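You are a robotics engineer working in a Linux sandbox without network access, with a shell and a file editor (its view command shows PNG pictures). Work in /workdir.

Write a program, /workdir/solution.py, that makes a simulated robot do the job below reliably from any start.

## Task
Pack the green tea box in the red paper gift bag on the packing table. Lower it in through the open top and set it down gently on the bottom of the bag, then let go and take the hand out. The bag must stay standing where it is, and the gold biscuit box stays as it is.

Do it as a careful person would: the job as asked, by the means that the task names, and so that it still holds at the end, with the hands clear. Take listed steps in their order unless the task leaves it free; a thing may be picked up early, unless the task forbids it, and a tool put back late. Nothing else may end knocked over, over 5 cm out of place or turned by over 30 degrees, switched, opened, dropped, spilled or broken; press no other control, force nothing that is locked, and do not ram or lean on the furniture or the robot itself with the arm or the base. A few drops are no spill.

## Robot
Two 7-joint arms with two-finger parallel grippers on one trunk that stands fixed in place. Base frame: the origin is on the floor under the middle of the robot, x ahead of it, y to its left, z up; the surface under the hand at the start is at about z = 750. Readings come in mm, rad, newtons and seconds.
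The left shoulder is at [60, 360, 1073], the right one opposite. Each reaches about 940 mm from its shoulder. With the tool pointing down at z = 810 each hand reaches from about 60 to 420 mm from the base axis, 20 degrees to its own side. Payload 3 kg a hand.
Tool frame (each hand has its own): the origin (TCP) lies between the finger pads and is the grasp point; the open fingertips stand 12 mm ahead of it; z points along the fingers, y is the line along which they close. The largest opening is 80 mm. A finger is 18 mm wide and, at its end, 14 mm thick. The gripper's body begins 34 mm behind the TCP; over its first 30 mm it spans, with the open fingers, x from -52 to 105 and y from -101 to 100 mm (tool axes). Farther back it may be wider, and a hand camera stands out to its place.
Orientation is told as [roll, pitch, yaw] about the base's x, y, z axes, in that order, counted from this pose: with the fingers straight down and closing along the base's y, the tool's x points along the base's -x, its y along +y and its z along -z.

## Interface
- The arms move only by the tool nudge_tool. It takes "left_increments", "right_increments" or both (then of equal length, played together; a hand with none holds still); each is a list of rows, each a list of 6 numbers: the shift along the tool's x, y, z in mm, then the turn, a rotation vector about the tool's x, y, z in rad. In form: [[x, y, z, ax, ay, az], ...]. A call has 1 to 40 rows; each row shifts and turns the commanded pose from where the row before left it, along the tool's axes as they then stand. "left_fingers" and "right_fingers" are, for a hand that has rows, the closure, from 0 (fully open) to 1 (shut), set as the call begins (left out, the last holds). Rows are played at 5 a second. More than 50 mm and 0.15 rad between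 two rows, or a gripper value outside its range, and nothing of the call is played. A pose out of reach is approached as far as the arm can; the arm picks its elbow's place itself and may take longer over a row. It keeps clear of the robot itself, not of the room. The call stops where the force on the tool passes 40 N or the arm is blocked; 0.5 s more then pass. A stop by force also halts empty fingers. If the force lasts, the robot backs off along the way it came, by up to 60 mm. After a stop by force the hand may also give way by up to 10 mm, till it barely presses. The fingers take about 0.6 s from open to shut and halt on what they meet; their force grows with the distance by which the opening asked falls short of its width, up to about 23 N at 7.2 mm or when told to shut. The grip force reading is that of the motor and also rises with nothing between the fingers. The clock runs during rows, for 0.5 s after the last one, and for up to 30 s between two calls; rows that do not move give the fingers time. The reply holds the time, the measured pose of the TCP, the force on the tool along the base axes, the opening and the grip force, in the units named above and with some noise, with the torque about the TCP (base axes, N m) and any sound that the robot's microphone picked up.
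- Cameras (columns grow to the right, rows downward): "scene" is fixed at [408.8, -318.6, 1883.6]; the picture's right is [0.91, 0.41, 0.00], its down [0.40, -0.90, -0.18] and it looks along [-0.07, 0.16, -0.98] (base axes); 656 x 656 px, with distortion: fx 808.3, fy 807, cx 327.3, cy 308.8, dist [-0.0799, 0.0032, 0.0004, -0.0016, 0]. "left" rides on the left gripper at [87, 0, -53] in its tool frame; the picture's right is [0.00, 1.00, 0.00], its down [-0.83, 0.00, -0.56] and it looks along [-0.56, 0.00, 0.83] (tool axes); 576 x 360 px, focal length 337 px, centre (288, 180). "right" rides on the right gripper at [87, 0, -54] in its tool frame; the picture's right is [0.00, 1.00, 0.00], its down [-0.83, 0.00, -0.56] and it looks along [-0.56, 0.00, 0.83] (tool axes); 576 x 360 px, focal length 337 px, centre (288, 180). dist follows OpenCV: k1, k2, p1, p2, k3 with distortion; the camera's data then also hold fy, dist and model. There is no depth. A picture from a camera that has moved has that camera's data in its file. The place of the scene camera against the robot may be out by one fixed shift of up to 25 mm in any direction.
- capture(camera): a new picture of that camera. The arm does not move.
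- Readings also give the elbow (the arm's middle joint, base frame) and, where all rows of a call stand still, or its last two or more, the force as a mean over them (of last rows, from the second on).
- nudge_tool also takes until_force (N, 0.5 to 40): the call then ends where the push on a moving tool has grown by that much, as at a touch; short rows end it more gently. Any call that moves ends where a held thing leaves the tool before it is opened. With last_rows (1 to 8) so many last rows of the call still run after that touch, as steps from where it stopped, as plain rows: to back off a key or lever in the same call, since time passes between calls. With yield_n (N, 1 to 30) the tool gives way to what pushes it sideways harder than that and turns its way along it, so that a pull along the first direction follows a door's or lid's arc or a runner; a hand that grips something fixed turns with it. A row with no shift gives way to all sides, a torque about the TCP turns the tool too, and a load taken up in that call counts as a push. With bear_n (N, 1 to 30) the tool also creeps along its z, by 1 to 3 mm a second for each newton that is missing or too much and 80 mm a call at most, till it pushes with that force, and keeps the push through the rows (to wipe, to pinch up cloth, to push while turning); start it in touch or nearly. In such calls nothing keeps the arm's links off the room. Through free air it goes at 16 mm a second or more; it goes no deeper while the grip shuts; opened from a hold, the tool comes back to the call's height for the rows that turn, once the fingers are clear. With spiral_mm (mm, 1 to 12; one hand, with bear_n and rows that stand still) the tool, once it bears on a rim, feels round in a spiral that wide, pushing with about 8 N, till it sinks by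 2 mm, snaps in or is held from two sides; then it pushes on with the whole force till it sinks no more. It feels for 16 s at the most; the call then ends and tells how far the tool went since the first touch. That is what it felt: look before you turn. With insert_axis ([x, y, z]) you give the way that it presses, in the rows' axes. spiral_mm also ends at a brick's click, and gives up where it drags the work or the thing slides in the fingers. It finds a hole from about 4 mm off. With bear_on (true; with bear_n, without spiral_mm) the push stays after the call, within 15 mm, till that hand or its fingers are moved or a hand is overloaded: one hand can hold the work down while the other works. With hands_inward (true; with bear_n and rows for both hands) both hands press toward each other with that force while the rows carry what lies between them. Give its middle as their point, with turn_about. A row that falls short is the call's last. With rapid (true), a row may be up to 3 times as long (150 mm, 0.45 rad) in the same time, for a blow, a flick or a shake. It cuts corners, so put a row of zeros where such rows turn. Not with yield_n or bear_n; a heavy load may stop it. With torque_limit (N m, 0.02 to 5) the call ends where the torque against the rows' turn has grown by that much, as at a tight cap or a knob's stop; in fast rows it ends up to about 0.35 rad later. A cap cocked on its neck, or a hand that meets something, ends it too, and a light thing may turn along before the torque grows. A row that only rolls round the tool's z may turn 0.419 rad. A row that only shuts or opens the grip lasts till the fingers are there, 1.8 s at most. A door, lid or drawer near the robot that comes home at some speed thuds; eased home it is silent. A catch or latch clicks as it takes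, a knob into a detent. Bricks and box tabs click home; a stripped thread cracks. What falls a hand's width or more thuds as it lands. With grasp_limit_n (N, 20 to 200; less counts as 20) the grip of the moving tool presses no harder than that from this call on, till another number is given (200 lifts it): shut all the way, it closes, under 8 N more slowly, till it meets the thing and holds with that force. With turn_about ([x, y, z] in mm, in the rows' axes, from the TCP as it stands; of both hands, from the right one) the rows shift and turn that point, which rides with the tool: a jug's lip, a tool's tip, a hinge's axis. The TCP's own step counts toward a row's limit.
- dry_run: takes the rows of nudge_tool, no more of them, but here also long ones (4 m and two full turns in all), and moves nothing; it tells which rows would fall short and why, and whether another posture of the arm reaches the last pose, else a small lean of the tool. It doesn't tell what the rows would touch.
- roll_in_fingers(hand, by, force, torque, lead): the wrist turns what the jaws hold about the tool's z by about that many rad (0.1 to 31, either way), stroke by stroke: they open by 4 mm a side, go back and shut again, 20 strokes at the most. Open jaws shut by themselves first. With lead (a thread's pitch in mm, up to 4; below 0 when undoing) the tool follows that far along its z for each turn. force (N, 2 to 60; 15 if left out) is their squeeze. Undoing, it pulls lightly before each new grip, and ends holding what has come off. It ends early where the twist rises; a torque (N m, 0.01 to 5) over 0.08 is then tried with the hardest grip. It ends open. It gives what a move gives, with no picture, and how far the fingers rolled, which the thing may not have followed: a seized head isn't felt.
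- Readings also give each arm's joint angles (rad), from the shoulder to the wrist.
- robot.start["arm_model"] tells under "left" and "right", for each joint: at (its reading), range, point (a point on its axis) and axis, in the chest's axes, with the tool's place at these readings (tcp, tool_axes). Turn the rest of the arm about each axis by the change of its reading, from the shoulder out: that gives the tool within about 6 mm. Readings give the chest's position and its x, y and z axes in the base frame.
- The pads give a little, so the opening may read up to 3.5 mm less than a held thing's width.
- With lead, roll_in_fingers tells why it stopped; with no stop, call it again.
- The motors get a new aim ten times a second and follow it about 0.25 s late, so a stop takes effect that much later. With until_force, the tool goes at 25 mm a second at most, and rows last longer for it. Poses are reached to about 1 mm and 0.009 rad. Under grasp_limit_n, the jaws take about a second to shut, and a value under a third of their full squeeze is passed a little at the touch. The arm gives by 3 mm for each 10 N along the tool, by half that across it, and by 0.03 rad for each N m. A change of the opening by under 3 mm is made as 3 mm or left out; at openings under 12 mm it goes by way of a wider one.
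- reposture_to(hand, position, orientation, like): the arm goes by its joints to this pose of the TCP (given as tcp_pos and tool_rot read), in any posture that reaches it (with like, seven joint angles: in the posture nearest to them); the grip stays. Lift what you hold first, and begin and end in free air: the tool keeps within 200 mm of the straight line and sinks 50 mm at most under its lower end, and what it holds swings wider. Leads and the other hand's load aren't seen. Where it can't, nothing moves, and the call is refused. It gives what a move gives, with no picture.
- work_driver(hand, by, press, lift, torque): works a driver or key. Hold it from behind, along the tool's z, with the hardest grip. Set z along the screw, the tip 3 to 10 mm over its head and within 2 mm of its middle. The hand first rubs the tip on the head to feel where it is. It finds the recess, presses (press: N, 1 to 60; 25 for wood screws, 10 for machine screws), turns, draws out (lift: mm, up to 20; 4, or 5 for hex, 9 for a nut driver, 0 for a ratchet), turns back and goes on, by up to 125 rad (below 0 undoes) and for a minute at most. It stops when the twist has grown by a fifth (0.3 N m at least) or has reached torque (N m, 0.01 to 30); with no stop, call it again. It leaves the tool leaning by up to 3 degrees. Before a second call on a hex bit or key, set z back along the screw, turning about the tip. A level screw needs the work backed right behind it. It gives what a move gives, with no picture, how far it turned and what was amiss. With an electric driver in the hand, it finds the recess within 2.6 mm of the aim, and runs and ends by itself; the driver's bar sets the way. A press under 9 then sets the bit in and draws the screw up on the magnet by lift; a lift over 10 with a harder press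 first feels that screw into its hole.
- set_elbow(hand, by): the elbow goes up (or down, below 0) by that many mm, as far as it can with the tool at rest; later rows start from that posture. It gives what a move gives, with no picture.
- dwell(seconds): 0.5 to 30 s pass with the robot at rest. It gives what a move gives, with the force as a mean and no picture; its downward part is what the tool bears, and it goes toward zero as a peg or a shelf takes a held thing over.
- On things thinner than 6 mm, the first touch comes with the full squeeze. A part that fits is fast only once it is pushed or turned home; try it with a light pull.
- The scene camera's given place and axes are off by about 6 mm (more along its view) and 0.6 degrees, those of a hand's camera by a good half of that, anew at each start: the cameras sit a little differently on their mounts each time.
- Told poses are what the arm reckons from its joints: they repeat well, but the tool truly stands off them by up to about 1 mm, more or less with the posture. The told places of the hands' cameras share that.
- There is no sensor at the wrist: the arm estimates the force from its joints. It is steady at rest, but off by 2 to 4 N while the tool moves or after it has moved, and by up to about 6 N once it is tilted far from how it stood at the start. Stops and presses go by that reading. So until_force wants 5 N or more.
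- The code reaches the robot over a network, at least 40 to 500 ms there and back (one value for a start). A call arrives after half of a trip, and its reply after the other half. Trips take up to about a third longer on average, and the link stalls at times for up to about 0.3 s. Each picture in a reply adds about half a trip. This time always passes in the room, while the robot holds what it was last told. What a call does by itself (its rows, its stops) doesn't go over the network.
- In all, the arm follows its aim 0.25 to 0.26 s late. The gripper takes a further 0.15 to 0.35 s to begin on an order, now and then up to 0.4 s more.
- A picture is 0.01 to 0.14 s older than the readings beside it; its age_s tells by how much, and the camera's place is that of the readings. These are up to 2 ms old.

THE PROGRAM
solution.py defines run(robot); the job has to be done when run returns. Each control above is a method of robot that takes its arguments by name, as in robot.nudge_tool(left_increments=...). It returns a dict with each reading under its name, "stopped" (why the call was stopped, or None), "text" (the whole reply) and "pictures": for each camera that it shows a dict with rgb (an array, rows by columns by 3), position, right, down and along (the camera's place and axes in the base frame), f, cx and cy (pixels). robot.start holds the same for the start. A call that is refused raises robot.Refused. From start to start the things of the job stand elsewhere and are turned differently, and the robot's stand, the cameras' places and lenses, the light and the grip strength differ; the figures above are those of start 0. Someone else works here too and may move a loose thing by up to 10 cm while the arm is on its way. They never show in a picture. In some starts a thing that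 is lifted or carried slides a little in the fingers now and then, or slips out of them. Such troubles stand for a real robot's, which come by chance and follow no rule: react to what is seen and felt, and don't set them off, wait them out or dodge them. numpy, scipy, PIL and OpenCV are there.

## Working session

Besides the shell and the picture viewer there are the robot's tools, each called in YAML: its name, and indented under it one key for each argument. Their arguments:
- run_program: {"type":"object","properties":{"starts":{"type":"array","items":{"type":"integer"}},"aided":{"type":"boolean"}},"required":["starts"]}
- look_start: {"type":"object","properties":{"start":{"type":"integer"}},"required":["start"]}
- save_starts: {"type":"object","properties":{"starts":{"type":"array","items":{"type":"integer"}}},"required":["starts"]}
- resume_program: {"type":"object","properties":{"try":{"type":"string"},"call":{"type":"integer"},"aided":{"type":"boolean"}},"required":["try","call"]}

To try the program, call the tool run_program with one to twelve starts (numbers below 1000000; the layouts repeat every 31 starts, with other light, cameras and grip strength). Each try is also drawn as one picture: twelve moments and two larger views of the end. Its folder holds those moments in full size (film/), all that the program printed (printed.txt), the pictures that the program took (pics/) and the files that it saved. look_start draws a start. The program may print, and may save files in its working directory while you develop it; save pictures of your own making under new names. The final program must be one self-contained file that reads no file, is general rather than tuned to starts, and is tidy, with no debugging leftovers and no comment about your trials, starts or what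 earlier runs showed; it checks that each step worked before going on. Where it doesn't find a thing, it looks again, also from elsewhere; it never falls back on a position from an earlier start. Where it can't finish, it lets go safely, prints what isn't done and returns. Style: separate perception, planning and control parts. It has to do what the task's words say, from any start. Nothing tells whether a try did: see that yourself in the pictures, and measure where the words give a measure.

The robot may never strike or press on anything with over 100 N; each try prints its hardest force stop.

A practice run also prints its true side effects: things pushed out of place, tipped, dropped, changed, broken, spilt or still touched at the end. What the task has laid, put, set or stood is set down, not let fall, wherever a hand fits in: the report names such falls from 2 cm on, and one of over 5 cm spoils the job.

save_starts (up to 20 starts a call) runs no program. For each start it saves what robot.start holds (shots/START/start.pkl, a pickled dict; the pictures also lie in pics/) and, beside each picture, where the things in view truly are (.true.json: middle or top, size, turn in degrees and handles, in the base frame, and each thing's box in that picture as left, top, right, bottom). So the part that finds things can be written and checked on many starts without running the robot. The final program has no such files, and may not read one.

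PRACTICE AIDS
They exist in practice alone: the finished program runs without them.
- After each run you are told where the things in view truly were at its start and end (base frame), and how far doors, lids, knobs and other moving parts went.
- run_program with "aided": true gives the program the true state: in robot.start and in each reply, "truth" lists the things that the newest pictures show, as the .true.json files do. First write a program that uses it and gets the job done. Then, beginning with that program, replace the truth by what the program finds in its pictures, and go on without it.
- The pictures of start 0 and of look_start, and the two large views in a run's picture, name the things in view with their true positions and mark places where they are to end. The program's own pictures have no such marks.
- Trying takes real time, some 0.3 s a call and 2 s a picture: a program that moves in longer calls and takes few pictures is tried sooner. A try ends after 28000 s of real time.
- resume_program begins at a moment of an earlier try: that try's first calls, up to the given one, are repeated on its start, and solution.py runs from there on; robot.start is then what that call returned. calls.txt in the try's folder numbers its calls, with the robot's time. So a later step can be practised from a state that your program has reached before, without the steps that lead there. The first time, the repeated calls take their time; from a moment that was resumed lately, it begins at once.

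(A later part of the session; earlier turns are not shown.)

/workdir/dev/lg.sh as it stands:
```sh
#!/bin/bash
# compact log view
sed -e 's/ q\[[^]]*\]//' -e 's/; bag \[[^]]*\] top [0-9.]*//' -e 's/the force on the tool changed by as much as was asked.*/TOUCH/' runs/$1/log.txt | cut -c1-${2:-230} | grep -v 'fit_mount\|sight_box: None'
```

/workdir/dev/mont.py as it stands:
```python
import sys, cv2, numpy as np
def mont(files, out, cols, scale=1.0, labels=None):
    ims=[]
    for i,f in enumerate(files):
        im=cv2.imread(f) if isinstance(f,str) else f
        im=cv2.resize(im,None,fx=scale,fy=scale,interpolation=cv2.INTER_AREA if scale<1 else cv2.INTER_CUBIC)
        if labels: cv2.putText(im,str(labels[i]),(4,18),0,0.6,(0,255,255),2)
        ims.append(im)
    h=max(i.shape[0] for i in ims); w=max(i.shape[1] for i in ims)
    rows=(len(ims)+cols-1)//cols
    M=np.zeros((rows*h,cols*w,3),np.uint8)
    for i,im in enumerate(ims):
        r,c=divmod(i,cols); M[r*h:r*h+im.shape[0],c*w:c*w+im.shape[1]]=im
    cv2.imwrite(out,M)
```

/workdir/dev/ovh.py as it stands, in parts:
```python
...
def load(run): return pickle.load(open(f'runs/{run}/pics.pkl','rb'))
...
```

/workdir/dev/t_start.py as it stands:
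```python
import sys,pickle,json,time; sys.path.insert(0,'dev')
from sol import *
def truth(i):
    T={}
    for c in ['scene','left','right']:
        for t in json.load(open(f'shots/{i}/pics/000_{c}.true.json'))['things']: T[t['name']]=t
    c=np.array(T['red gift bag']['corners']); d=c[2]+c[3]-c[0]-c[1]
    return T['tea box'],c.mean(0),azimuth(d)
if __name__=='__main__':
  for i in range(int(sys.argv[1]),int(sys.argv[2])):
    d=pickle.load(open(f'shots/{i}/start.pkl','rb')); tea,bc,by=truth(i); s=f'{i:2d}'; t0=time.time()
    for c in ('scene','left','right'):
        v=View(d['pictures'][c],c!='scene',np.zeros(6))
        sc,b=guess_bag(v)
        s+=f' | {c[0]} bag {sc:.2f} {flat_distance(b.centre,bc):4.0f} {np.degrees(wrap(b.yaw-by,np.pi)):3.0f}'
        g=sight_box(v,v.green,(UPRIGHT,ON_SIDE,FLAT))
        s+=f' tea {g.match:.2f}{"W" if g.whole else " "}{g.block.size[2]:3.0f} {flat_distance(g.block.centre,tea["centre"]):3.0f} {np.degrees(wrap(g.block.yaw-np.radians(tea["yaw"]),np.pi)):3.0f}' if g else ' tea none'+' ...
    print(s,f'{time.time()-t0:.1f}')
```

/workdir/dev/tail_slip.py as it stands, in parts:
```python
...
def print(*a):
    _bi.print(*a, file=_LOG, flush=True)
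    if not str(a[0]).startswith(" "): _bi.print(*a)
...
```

```bash
cd /workdir && for r in 013_start4 013_start5 013_start36 013_start67; do echo == $r; bash dev/lg.sh $r 200 | grep -v '^    ' | head -40; done; cat dev/tail_slip.py
```

```text
== 013_start4
  t5 r 8r [ 560.7 -357.8 1269.4] hd178 ln-26 w80.0 F[-1.6, 1.1, -1.0]  
  pic0 right TRUE tea [454.0, -18.0, 815.0] y-41.0 t0
  t9 l 8r [ 270.1  105.5 1326. ] hd-180 ln-0 w80.0 F[-0.4, -0.5, -1.5]  
  t12 r 14r [ 496.3  -53.  1193.7] hd139 ln-26 w80.0 F[-0.3, 0.0, 1.4]  
  pic1 right TRUE tea [454.0, -18.0, 815.0] y-41.0 t0
  t16 l 8r [ 370.   245.5 1326. ] hd-150 ln-0 w80.0 F[0.1, 0.9, 0.0]  
  t18 r 4r [ 496.5  -53.3 1193.7] hd139 ln-26 w66.0 F[-0.6, 0.7, 0.2]  
  t22 r 15r [452.6 -19.5 853.2] hd137 ln0 w66.0 F[-1.7, 0.7, 0.9]  
  pic2 right TRUE tea [454.0, -18.0, 815.0] y-41.0 t0
  t25 r 5r [452.8 -19.8 853.4] hd137 ln0 w44.0 F[-0.6, 0.4, 1.1]  
  t26 r 1r [452.8 -19.7 853.4] hd137 ln0 w44.0 F[-0.8, 0.6, 1.2]  
  t27 r 1r [452.6 -19.8 873.3] hd137 ln0 w44.0 F[0.6, 0.6, -3.3]  
  t29 r 1r [452.8 -20.3 893.1] hd137 ln-0 w44.0 F[-0.8, 0.3, -2.4]  
  t30 r 1r [453.  -19.9 913.3] hd137 ln0 w43.9 F[0.7, -0.5, -3.3]  
  t31 r 2r [452.8 -19.7 958.4] hd137 ln0 w43.9 F[-0.6, 1.4, -1.6]  
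  t33 r 2r [ 452.   -20.3 1004.2] hd137 ln-0 w43.9 F[-0.8, 0.5, -2.7]  
  t34 r 2r [ 453.8  -19.3 1048.1] hd137 ln-0 w43.9 F[-1.2, 0.9, -2.3]  
  t35 r 2r [ 452.1  -19.9 1093.7] hd137 ln0 w43.9 F[-0.4, 1.2, -2.8]  
  t37 r 2r [ 453.   -19.8 1137.8] hd137 ln1 w43.9 F[0.1, -1.1, -1.6]  
  t38 r 2r [ 453.1  -19.9 1183.5] hd137 ln-0 w43.9 F[0.2, 0.8, -2.6]  
  t40 r 4r [ 452.1  -19.7 1103.9] hd137 ln0 w43.9 F[-0.3, -1.2, -0.4]  
  t42 r 5r [ 453.2  -19.3 1003. ] hd137 ln-0 w43.9 F[-0.7, 0.2, -1.0]  
  t44 r 4r [452.5 -20.4 903.8] hd137 ln0 w43.9 F[-0.5, 1.3, -1.2]  
  t45 r 2r [453.  -20.  863.4] hd137 ln0 w43.9 F[-1.5, 0.3, -1.0]  
  t48 r 11r [453.7 -20.6 853.7] hd137 ln0 w43.9 F[-1.0, -1.0, 0.0] stopped in row 10 (right hand): TOUCH
L F40.4 0:u-0,h-38,t0 20:u-0,h-38,t0 40:u0,h-38,t1 60:u-0,h-38,t1 105:u0,h-38,t0 150:u0,h-38,t0 195:u0,h-38,t1 240:u0,h-39,t0 285:u-0,h-38,t1 330:u0,h-38,t0 250:u1,h-39,t1 150:u0,h-38,t0 50:u-0,h-39,t
  t50 r 4r [453.7 -20.6 853.7] hd137 ln0 w65.9 F[-0.9, -0.7, 0.8]  
  t52 r 2r [452.7 -20.1 933.6] hd137 ln0 w65.9 F[-0.4, 1.5, -1.0]  
  t55 r 12r [ 494.7  -56.4 1193.3] hd137 ln-26 w65.9 F[-2.2, 0.7, -1.0]  
  pic3 right TRUE tea [454.0, -21.0, 815.0] y-43.0 t0
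  t60 r 15r [455.2 -22.6 853.5] hd139 ln0 w65.9 F[-1.1, 1.0, 1.6]  
  pic4 right TRUE tea [454.0, -21.0, 815.0] y-43.0 t0
  t63 r 5r [455.4 -22.7 853.4] hd139 ln0 w44.0 F[-0.5, 1.7, 1.0]  
  t64 r 1r [455.3 -22.7 853.6] hd138 ln0 w44.0 F[-0.5, -0.7, 0.6]  
  t66 r 1r [454.6 -22.2 873.1] hd139 ln0 w44.0 F[-2.3, -0.6, -3.2]  
  t67 r 1r [455.7 -23.3 893.7] hd138 ln0 w44.0 F[-1.2, 0.4, -1.9]  
  t68 r 1r [455.6 -21.9 913.3] hd138 ln0 w44.0 F[-0.7, 0.7, -2.0]  
  t70 r 2r [455.3 -23.1 957.4] hd138 ln0 w44.0 F[-0.9, 2.4, -2.0]  
  t71 r 2r [ 455.1  -22.5 1003.6] hd139 ln0 w44.0 F[0.0, 0.2, -1.6]  
  t72 r 2r [ 455.2  -22.5 1049.1] hd139 ln1 w44.0 F[-0.5, 1.1, -2.8]  
== 013_start5
  t5 r 14r [ 528.3 -328.  1325.6] hd150 ln0 w79.9 F[0.7, 1.6, 0.2]  
  t13 l 32r [ 457.2  -47.8 1268.9] hd-2 ln-26 w79.9 F[-0.2, 2.1, -0.4]  
  pic0 left TRUE tea [559.0, 332.0, 815.0] y30.0 t0
  t17 l 14r [ 519.6  302.  1194.9] hd31 ln-26 w79.9 F[-0.8, -1.9, 0.8]  
  pic1 left TRUE tea [559.0, 332.0, 815.0] y30.0 t0
  t20 l 4r [ 519.6  301.6 1194.9] hd31 ln-26 w66.0 F[-0.9, -2.0, 0.6]  
  t24 l 15r [558.1 329.  852.1] hd30 ln-0 w66.0 F[-2.0, 3.2, 2.0]  
  pic2 left TRUE tea [559.0, 332.0, 815.0] y30.0 t0
  t27 l 5r [559.5 329.5 852.9] hd30 ln-0 w43.9 F[-2.2, 1.9, 0.0]  
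  t28 l 1r [559.5 329.5 852.9] hd30 ln-0 w43.9 F[-2.3, 1.9, 0.1]  
  t29 l 1r [559.  329.2 872.1] hd30 ln-0 w43.9 F[-1.0, -0.5, -3.1]  
  t30 l 1r [559.7 329.3 893.1] hd30 ln-0 w43.9 F[-0.8, 0.4, -2.9]  
  t31 l 1r [559.5 329.6 913. ] hd30 ln-0 w43.9 F[-2.5, 0.2, -2.9]  
  t32 l 2r [559.  330.3 959. ] hd30 ln-0 w43.9 F[-0.6, -0.3, -1.9]  
  t33 l 2r [ 559.3  329.7 1001.6] hd30 ln-0 w43.9 F[-2.8, 0.9, -2.7]  
  t34 l 2r [ 559.6  330.  1048.2] hd30 ln-0 w43.9 F[-2.1, -0.1, -2.2]  
  t36 l 2r [ 559.6  329.3 1094. ] hd30 ln-0 w43.9 F[-1.4, -0.7, -2.3]  
  t37 l 2r [ 559.6  329.2 1136.9] hd30 ln-0 w43.9 F[-1.3, -0.1, -2.6]  
  t38 l 2r [ 559.1  329.5 1183.1] hd30 ln0 w43.9 F[-0.9, 0.4, -4.4]  
  t40 l 4r [ 560.3  329.4 1103.7] hd30 ln-0 w43.9 F[0.0, -1.2, -1.8]  
  t42 l 5r [ 559.3  330.  1002.5] hd30 ln-0 w43.9 F[-2.5, 0.4, -1.0]  
  t44 l 4r [559.6 329.5 903.4] hd30 ln-0 w43.9 F[-1.4, 1.5, -0.4]  
  t45 l 2r [559.2 329.7 862.5] hd30 ln0 w43.9 F[-1.5, 0.9, -2.2]  
  t47 l 11r [559.3 329.7 853.3] hd30 ln0 w43.9 F[-0.8, 0.1, -1.4] stopped in row 9 (left hand): TOUCH
L F38.4 0:u1,h-38,t1 20:u1,h-38,t1 40:u1,h-38,t1 60:u1,h-38,t1 105:u1,h-38,t1 150:u1,h-38,t1 195:u1,h-38,t1 240:u1,h-38,t0 285:u1,h-38,t1 330:u0,h-38,t1 250:u1,h-38,t0 150:u1,h-38,t0 50:u1,h-38,t0 10:
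  t49 l 4r [559.2 329.8 853.3] hd30 ln0 w66.0 F[-0.7, 0.2, -0.1]  
  t51 l 2r [558.9 328.9 933. ] hd30 ln0 w66.0 F[-1.9, 1.1, -0.9]  
  t54 l 12r [ 511.6  303.3 1193.8] hd30 ln-26 w66.0 F[1.5, -1.0, 0.4]  
  pic3 left TRUE tea [559.0, 330.0, 815.0] y30.0 t0
  t59 l 15r [559.3 327.9 852.4] hd31 ln0 w66.0 F[-1.5, -0.9, 1.0]  
  pic4 left TRUE tea [559.0, 330.0, 815.0] y30.0 t0
  t61 l 5r [559.3 328.2 852.8] hd31 ln0 w44.2 F[-1.9, -0.5, 0.8]  
  t62 l 1r [559.3 328.2 852.8] hd31 ln0 w44.2 F[-1.8, -0.6, 0.7]  
  t64 l 1r [559.3 328.4 872.6] hd31 ln0 w44.2 F[-0.1, -0.9, -3.1]  
  t64 l 1r [559.2 328.5 892.8] hd31 ln0 w44.2 F[-1.7, -0.7, -3.3]  
  t66 l 1r [558.6 327.5 913.2] hd31 ln0 w44.2 F[-1.7, 1.4, -3.5]  
  t67 l 2r [560.  328.6 957.7] hd31 ln0 w44.2 F[-0.7, -0.2, -3.5]  
  t68 l 2r [ 559.   327.6 1002.6] hd31 ln0 w44.2 F[-2.5, 0.0, -1.3]  
  t69 l 2r [ 559.3  328.4 1047.6] hd31 ln0 w44.2 F[-2.0, 0.3, -2.8]  
  t71 l 2r [ 559.4  328.6 1093.6] hd31 ln0 w44.2 F[-2.0, 0.6, -3.7]  
== 013_start36
  t6 r 14r [ 528.6 -329.9 1326.3] hd150 ln-0 w79.9 F[-1.4, 0.4, 0.4]  
  t13 l 32r [ 450.8  -53.6 1270.3] hd-2 ln-26 w79.9 F[-1.8, 1.3, -0.5]  
  pic0 left TRUE tea [559.0, 332.0, 815.0] y30.0 t0
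  t17 l 14r [ 505.1  297.9 1192.8] hd31 ln-25 w79.9 F[-1.4, 0.8, -1.3]  
  pic1 left TRUE tea [559.0, 332.0, 815.0] y30.0 t0
  t20 l 4r [ 504.9  297.7 1192.9] hd31 ln-25 w66.0 F[-1.1, 1.2, -0.9]  
  t24 l 15r [561.  331.6 853.4] hd31 ln-0 w66.0 F[-0.4, 0.3, 0.5]  
  pic2 left TRUE tea [559.0, 332.0, 815.0] y30.0 t0
  t27 l 5r [561.3 332.6 853. ] hd31 ln-0 w43.9 F[-1.6, -0.5, 1.2]  
  t28 l 1r [561.3 332.6 853. ] hd31 ln-0 w43.9 F[-1.7, -0.5, 1.2]  
  t29 l 1r [560.8 332.8 873.5] hd30 ln-0 w43.9 F[-1.2, 0.8, -1.2]  
  t30 l 1r [561.3 332.5 892.3] hd31 ln0 w43.9 F[-1.0, -0.1, -2.8]  
  t31 l 1r [561.1 332.7 913.6] hd31 ln-0 w43.9 F[0.6, 1.2, -1.0]  
  t32 l 2r [561.  332.5 958.2] hd31 ln-0 w43.9 F[-1.3, 1.9, -2.7]  
  t33 l 2r [ 561.2  332.  1002.7] hd31 ln-0 w43.9 F[-1.0, 3.0, -2.0]  
  t34 l 2r [ 561.6  332.7 1048. ] hd31 ln-0 w43.9 F[-0.9, 0.8, -2.4]  
  t36 l 2r [ 561.6  332.5 1093.2] hd31 ln-0 w43.9 F[-0.8, 0.1, -2.7]  
  t37 l 2r [ 561.2  332.7 1138.2] hd31 ln0 w43.9 F[-1.1, 1.3, 0.1]  
  t38 l 2r [ 560.9  332.9 1183.1] hd31 ln-0 w43.9 F[-0.4, 1.1, -1.8]  
  t40 l 4r [ 562.   333.  1102.6] hd31 ln-0 w43.9 F[-1.4, 1.2, -1.8]  
  t41 l 4r [ 560.7  332.5 1002.9] hd31 ln-0 w43.9 F[-1.0, 1.1, -0.5]  
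  t43 l 4r [561.8 332.6 902.8] hd31 ln-0 w43.9 F[-0.9, 0.7, -1.0]  
  t44 l 2r [560.8 332.4 863.2] hd31 ln-0 w43.9 F[-0.8, 2.0, -1.6]  
  t47 l 11r [561.1 332.2 853.1] hd31 ln-0 w43.9 F[-0.3, 0.6, -0.8] stopped in row 11 (left hand): TOUCH
L F38.1 0:u-2,h-38,t0 20:u-2,h-38,t0 40:u-3,h-38,t1 60:u-3,h-38,t0 105:u-2,h-38,t0 150:u-2,h-38,t0 195:u-2,h-38,t0 240:u-2,h-38,t0 285:u-2,h-38,t0 330:u-2,h-38,t0 250:u-2,h-38,t0 150:u-2,h-38,t0 50:u-
  t49 l 4r [561.1 332.2 853.1] hd31 ln-0 w66.0 F[-0.2, 0.3, -0.6]  
  t50 l 2r [561.  332.9 932.4] hd31 ln-0 w66.0 F[-0.8, 1.3, 0.2]  
  t53 l 12r [ 513.5  303.4 1194. ] hd30 ln-26 w66.0 F[-0.9, 0.9, 0.2]  
  pic3 left TRUE tea [559.0, 331.0, 815.0] y31.0 t0
  t58 l 15r [559.6 329.7 852.5] hd31 ln0 w66.0 F[-0.7, 0.3, -0.1]  
  pic4 left TRUE tea [559.0, 331.0, 815.0] y31.0 t0
  t61 l 5r [559.6 329.5 853. ] hd31 ln0 w43.9 F[-1.1, 0.3, -0.3]  
  t62 l 1r [559.6 329.5 853. ] hd31 ln0 w43.9 F[-1.0, 0.3, -0.4]  
  t63 l 1r [559.2 329.7 872.9] hd31 ln0 w43.9 F[-1.0, 0.3, -2.4]  
  t64 l 1r [560.  328.7 893.4] hd31 ln0 w43.9 F[-1.4, 1.0, -1.2]  
  t65 l 1r [559.6 330.4 912.3] hd31 ln0 w43.9 F[-0.1, 1.1, -2.0]  
  t66 l 2r [559.5 328.6 958.6] hd31 ln0 w43.9 F[-0.6, 1.1, -0.9]  
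  t67 l 2r [ 559.8  329.8 1002.4] hd31 ln0 w43.9 F[-0.9, 0.8, -0.6]  
  t68 l 2r [ 559.   329.3 1048.3] hd31 ln0 w43.9 F[-1.4, 1.6, -2.8]  
  t70 l 2r [ 559.4  329.  1093.3] hd31 ln-0 w43.9 F[-0.9, 0.6, -2.4]  
== 013_start67
  t6 r 14r [ 459.6 -344.  1326.2] hd150 ln0 w79.9 F[-1.0, 0.3, -0.4]  
  t13 l 32r [ 451.2  -54.1 1269.2] hd-2 ln-26 w79.9 F[0.2, 1.8, -0.5]  
  pic0 left TRUE tea [559.0, 332.0, 815.0] y30.0 t0
  t17 l 14r [ 512.6  296.5 1192.5] hd30 ln-26 w79.9 F[0.4, -1.2, 0.1]  
  pic1 left TRUE tea [559.0, 332.0, 815.0] y30.0 t0
  t19 l 4r [ 512.6  296.3 1192.6] hd30 ln-26 w66.0 F[0.4, -1.1, 0.2]  
  t23 l 15r [558.5 333.9 853.2] hd30 ln0 w66.0 F[0.2, -0.2, 1.0]  
  pic2 left TRUE tea [559.0, 332.0, 815.0] y30.0 t0
  t25 l 5r [558.5 333.7 853.4] hd30 ln0 w44.2 F[0.2, -0.2, 0.6]  
  t26 l 1r [558.5 333.7 853.4] hd30 ln0 w44.2 F[0.5, -0.3, 0.6]  
  t27 l 1r [558.4 333.9 872.9] hd30 ln0 w44.2 F[1.4, 0.8, -2.5]  
  t28 l 1r [558.7 334.1 893.1] hd30 ln0 w44.2 F[-0.1, -0.8, -2.9]  
  t28 l 1r [558.2 333.3 913.3] hd30 ln0 w44.2 F[-0.2, 1.2, -2.7]  
  t29 l 2r [558.8 334.5 959. ] hd30 ln0 w44.2 F[1.5, 1.4, -1.5]  
  t30 l 2r [ 558.5  332.4 1003.3] hd30 ln0 w44.2 F[0.3, 1.0, -3.2]  
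  t32 l 2r [ 557.9  334.  1048.8] hd30 ln0 w44.2 F[-0.2, -0.6, -1.6]  
  t33 l 2r [ 558.1  334.1 1093.2] hd30 ln0 w44.2 F[0.6, -0.2, -2.8]  
  t34 l 2r [ 559.3  332.7 1138.6] hd30 ln0 w44.2 F[0.0, 0.0, -1.9]  
  t35 l 2r [ 558.9  333.3 1183.3] hd30 ln0 w44.2 F[1.2, 0.3, -4.0]  
  t36 l 4r [ 558.7  334.8 1103.5] hd30 ln0 w44.2 F[0.6, -0.3, -0.4]  
  t38 l 5r [ 558.5  333.8 1002.8] hd30 ln0 w5.0 F[-0.4, 0.4, 1.4] stopped in row 5 (left hand): the held thing left the tool; the commanded pose is now the measured one TEXT time: 37.9 | left_tcp_pos:
L F24.9 0:u-0,h-38,t0 20:u-0,h-38,t0 40:u-1,h-38,t0 60:u-0,h-38,t0 105:u-1,h-38,t0 150:u-1,h-38,t0 195:u-1,h-39,t0 240:u-0,h-38,t0 285:u-1,h-39,t0 330:u-1,h-38,t0 250:u-1,h-38,t0 the box slipped out o
  t40 l 4r [ 558.5  333.7 1002.9] hd30 ln0 w66.0 F[-0.6, 0.5, 1.3]  
  t41 l 3r [ 558.7  333.9 1082.8] hd31 ln0 w66.0 F[-0.3, -1.5, -0.4]  
  t44 l 8r [ 511.1  306.5 1193.3] hd30 ln-26 w66.0 F[-0.4, 0.6, -0.1]  
  pic3 left TRUE tea [558.0, 333.0, 815.0] y30.0 t0
  t48 l 15r [558.9 333.7 853.3] hd30 ln0 w66.0 F[-0.8, 0.5, 1.3]  
  pic4 left TRUE tea [558.0, 333.0, 815.0] y30.0 t0
  t50 l 5r [558.8 333.6 853.4] hd30 ln0 w44.2 F[-1.0, 0.5, 1.6]  
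  t51 l 1r [558.8 333.6 853.4] hd30 ln0 w44.2 F[-0.9, 0.6, 1.5]  
  t52 l 1r [558.5 333.6 873. ] hd30 ln0 w44.2 F[0.5, -0.7, -2.5]  
  t52 l 1r [559.5 333.8 894.3] hd30 ln0 w44.2 F[2.2, 0.1, -3.1]  
  t54 l 1r [558.8 333.3 912.4] hd30 ln-0 w2.6 F[0.5, -0.1, -0.9] stopped in row 1 (left hand): the held thing left the tool; the commanded pose is now the measured one 
L F24.6 0:u-1,h-38,t0 20:u-1,h-38,t0 40:u-0,h-38,t0 the box slipped out of the fingers
  t56 l 4r [558.8 333.3 912.3] hd30 ln-0 w66.0 F[0.3, -0.1, -0.6]  
  t57 l 2r [558.2 333.4 992.6] hd31 ln-0 w66.0 F[0.3, 1.8, -0.4]  
  t60 l 10r [ 511.9  306.9 1194. ] hd30 ln-26 w66.0 F[1.4, -0.8, -0.4]  
  pic5 left TRUE tea [556.0, 336.0, 815.0] y32.0 t0
  t64 l 15r [556.  338.8 853.2] hd33 ln0 w66.0 F[0.8, 0.2, 1.4]  
  pic6 left TRUE tea [556.0, 336.0, 815.0] y32.0 t0


# ---------------- development tail ----------------
import pickle as _pickle, time as _time
np.set_printoptions(suppress=True, linewidth=200, precision=1)
_PICS = []
import builtins as _bi
_LOG = open("log.txt", "w")
def print(*a):
    _bi.print(*a, file=_LOG, flush=True)
    if not str(a[0]).startswith(" "): _bi.print(*a)
def _truth(reply):
    t = reply.get("truth")
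    if not t: return ""
    out = []
    for x in (t["things"] if isinstance(t, dict) else t):
        if x["name"] == "tea box": out.append(f"tea {x.get('centre')} y{x.get('yaw')} t{x.get('tilt')}")
        if x["name"] == "red gift bag": out.append(f"bag {np.mean(x['corners'], axis=0) if 'corners' in x else x.get('centre')} top {x.get('top_z')}")
    return " TRUE " + "; ".join(out)
_nudge = Body.nudge
def nudge(self, hand, rows, **o):
    try: return _nudge(self, hand, rows, **o)
    finally:
        r = self.readings; p = self.pose(hand)
        print(f"  t{r['time']:.0f} {hand[0]} {len(rows)}r {p.point} hd{np.degrees(wrap(p.heading)):.0f} ln{np.degrees(p.lean):.0f} w{r[hand+'_gripper_width']} F{r[hand+'_wrist_force']} q{np.round(r[hand+'_joint angles'],2).tolist()}", (r['stopped'] or '')[:110], ('TEXT ' + r['text'][:300].replace('\n', ' | ')) if any(k in r['text'] for k in ('short', 'reach', 'sound', 'heard', 'thud', 'block')) else '')
Body.nudge = nudge
def picture(self, camera):
    r = self.robot.capture(camera=camera); p = dict(r["pictures"][camera])
    print(f"  pic{len(_PICS)} {camera}{_truth(r)}")
    _PICS.append(dict(p, cam=camera, state={k: v for k, v in self.readings.items() if k not in ('pictures', 'text', 'truth')}, truth=r.get("truth")))
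    return p
Body.picture = picture
def _log(name, show):
    f = globals()[name]
    def g(*a, **k):
        r = f(*a, **k); print(f"    {name}:", show(r, *a)); return r
    globals()[name] = g
_b = lambda b: f"{b.centre} y{np.degrees(wrap(b.yaw, np.pi)):.1f}"
_log("fit_rim", lambda r, *a: f"{_b(r.bag)} m{r.match:.2f} len{r.length:.0f} ends{r.ends:.0f}")
_log("sight_box", lambda r, v, c, s: r and f"{'tea' if len(s) > 1 else 'gold'} {_b(r.block)} m{r.match:.2f} {r.whole}")
_log("sight_held_box", lambda r, v, t, e: r and f"d{r.centre - e.centre} swing{np.degrees(turn_vector(r.axes @ e.axes.T)[1]):.1f}")
_log("fit_mount", lambda r, *a: r if r is None else r[:3])
_log("plan_giving_way", lambda r, *a: r and r.end.pose.point)
_refit = refit_box
def refit_box(v, c, g, *a):
    r = _refit(v, c, g, *a)
    if a: print(f"    refit: {_b(r.block)} m{r.match:.2f}")
    return r
_pack = Job.pack
def pack(self, hand):
    p = plan_packing(self.body.stance(hand), self.scene)
    if p: print(f"    entry side {p.entry.side} tw{np.degrees(p.entry.twist):.0f} ease{np.degrees(p.entry.ease):.0f} rim{p.rim_gap:.1f} q{np.round(p.descent.end.joints, 2).tolist()}")
    return _pack(self, hand)
Job.pack = pack
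def run(robot):
    try: Job(robot).run()
    finally: _pickle.dump(_PICS, open("pics.pkl", "wb"))

def _tea(r):
    t = r.get("truth"); t = t["things"] if isinstance(t, dict) else t
    return next((x for x in t or [] if x["name"] == "tea box"), None)
def run(robot):
    job = Job(robot); body = job.body
    job.measure_bag()
    for k in range(5):
        job.measure_boxes()
        if job.scene.tea.size != UPRIGHT: break
        st = body.stance(job.hands[0]); hand = st.chain.hand
        lean, off, depth = GRIP
        pick = next(filter(None, (plan_pick(st, Grip(job.scene.tea.yaw + f, np.radians(lean), off, depth, 66.0), job.scene, 1.0) for f in (0, np.pi))), None)
        if not pick: print("nopick"); break
        job.make_room(pick.approach, pick.descent, pick.lift)
        body.set_fingers(hand, 66.0); body.move(hand, pick.approach.waypoints + pick.descent.waypoints)
        job.view(hand)
        body.take(hand, job.scene.tea.seen_from(body.tool(hand)))
        p0 = body.pose(hand); out = [f"F{body.readings[hand+'_grip_force']}"]
        try:
            for z in [*range(0, 60, 20), *range(60, 331, 45), 250, 150, 50, 10]:
                body.move(hand, [p0.shifted(z * UP)]); t = _tea(body.readings)
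                d = np.array(t["centre"]) - body.pose(hand).point
                out.append(f"{z}:u{d @ direction(p0.heading):.0f},h{d[2]:.0f},t{t['tilt']}")
            body.touch_down(hand)
        except Setback as s: out.append(str(s))
        print("L", " ".join(out))
        body.set_fingers(hand, 66.0); body.move(hand, [body.pose(hand).backed(80)])
GRIP = (0, 0, 27)
```

```bash
cd /workdir && ls runs/012_start5 runs/012_start5/* | head -40; cat runs/012_start5/printed.txt; head -c 1500 runs/012_start5/calls.txt; cat dev/lay.py | head -30
```

```text
runs/012_start5/calls.txt
runs/012_start5/film.png
runs/012_start5/log.txt
runs/012_start5/pics.pkl
runs/012_start5/printed.txt
runs/012_start5/solution.py

runs/012_start5:
calls.txt
film
film.png
log.txt
pics
pics.pkl
printed.txt
solution.py

runs/012_start5/film:
00_0s.png
01_13s.png
02_29s.png
03_39s.png
04_55s.png
05_67s.png
06_85s.png
07_99s.png
08_112s.png
09_134s.png
10_155s.png
11_165s.png

runs/012_start5/pics:
000_left.json
000_left.png
000_right.json
000_right.png
000_scene.json
000_scene.png
005_left.json
005_left.png
Setback: the box slipped out of the fingers.
Setback: the box slipped out of the fingers.
The tea box is in the bag.
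1 5.8 s nudge_tool
2 13.0 s nudge_tool
3 13.4 s capture
4 17.8 s nudge_tool
5 18.1 s capture
6 20.7 s nudge_tool
7 28.5 s nudge_tool
8 28.9 s capture
9 33.7 s nudge_tool
10 34.1 s capture
11 36.8 s nudge_tool
12 38.8 s nudge_tool
13 40.6 s nudge_tool
14 42.6 s nudge_tool
15 50.2 s nudge_tool
16 50.6 s capture
17 55.0 s nudge_tool
18 55.3 s capture
19 57.9 s nudge_tool
20 62.2 s nudge_tool
21 62.5 s capture
22 67.2 s nudge_tool
23 67.6 s capture
24 70.2 s nudge_tool
25 72.1 s nudge_tool
26 73.4 s nudge_tool
27 75.5 s nudge_tool
28 79.6 s nudge_tool
29 80.0 s capture
30 84.4 s nudge_tool
31 84.8 s capture
32 87.6 s nudge_tool
33 88.0 s capture
34 90.8 s nudge_tool
35 98.8 s nudge_tool
36 99.2 s capture
37 103.8 s nudge_tool
38 104.2 s capture
39 106.8 s nudge_tool
40 108.7 s nudge_tool
41 112.0 s nudge_tool
42 120.9 s nudge_tool
43 124.9 s nudge_tool
44 125.3 s capture
45 134.3 s nudge_tool
46 141.6 s nudge_tool
47 144.7 s nudge_tool
48 146.6 s nudge_tool
49 155.5 s nudge_tool
50 157.8 s nudge_tool
51 160.4 s nudge_tool
52 164.2 s nudge_tool
53 164.5 s capture
import sys,pickle,json,time; sys.path.insert(0,'dev')
from sol import *
from t_start import truth
from lib0 import rot_of
np.set_printoptions(suppress=True,linewidth=200)
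for i in range(31):
    d=pickle.load(open(f'shots/{i}/start.pkl','rb')); tea,bc,by=truth(i)
    best=None
    for c in ('scene','left','right'):
        v=View(d['pictures'][c],c!='scene',np.zeros(6)); g=sight_box(v,v.gold,(UPRIGHT,))
        if g and (best is None or g.match>best[0].match): best=(g,c)
    gs=f"{np.round(best[0].block.centre[:2])} {np.degrees(wrap(best[0].block.yaw,np.pi)):4.0f} m{best[0].match:.2f}{best[1][0]} d{flat_distance(best[0].block.centre,tea['centre']):.0f}" if best else None
    hs=' '.join(f"{h[0]}{np.round(d[h+'_tcp_pos'])} {np.degrees(Pose.nearest(0,rot_of(d[h+'_tool_rot'])).heading):.0f}" for h in HANDS)
    print(i,'bag',np.round(bc[:2]),f'{np.degrees(wrap(by,np.pi)):.0f}','tea',tea['centre'][:2],tea['yaw'],'gold',gs,hs)
print(d.keys()); print(json.dumps(d['arm_model']['right']))
```

```bash
cd /workdir && python3 - <<'E'
import sys; sys.path.insert(0,'dev')
from ovh import *
for s in range(1,13):
    T={}
    for p in load(f'012_start{s}')[:2]:
        t=p['truth']; t=t['things'] if isinstance(t,dict) else t
        for x in t: T[x['name']]=x
    print(s,'; '.join(f"{n} {x.get('centre')} {x.get('yaw','')}" + (f" {x.get('size')}" if s==1 else '') for n,x in T.items() if 'cord' not in n))
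E
```

```text
1 
2 tea box [479.0, -167.0, 815.0] -75.0; red gift bag [501.0, -400.0, 883.0] ; biscuit box [650.0, -203.0, 815.0] -90.0
3 tea box [629.0, 339.0, 815.0] -142.0; red gift bag [501.0, -50.0, 883.0] ; biscuit box [738.0, 230.0, 815.0] -90.0
4 tea box [454.0, -18.0, 815.0] -41.0; red gift bag [501.0, -350.0, 883.0] ; biscuit box [730.0, -70.0, 815.0] -90.0
5 tea box [559.0, 332.0, 815.0] 30.0; red gift bag [501.0, -50.0, 883.0] ; biscuit box [559.0, 230.0, 815.0] -90.0
6 tea box [746.0, 35.0, 815.0] 151.0; red gift bag [501.0, -350.0, 883.0] ; biscuit box [784.0, -70.0, 815.0] -90.0
7 tea box [378.0, 330.0, 815.0] -90.0; red gift bag [501.0, 50.0, 883.0] ; biscuit box [528.0, 330.0, 815.0] -90.0
8 tea box [397.0, -20.0, 815.0] -90.0; red gift bag [551.0, -300.0, 883.0] ; biscuit box [547.0, -20.0, 815.0] -90.0
9 tea box [638.0, 140.0, 815.0] -45.0; red gift bag [501.0, -400.0, 883.0] ; biscuit box [650.0, -55.0, 815.0] -90.0; rubber stamp [500.0, 215.0, 789.0] -85.0
10 tea box [731.0, 359.0, 815.0] 110.0; red gift bag [501.0, 50.0, 883.0] ; biscuit box [650.0, 400.0, 815.0] -90.0
11 tea box [453.0, -154.0, 815.0] -110.0; red gift bag [501.0, -400.0, 883.0] ; biscuit box [584.0, -120.0, 815.0] -90.0
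12 tea box [470.0, -90.0, 815.0] -94.0; red gift bag [501.0, -350.0, 883.0] ; biscuit box [539.0, -70.0, 815.0] -90.0
```

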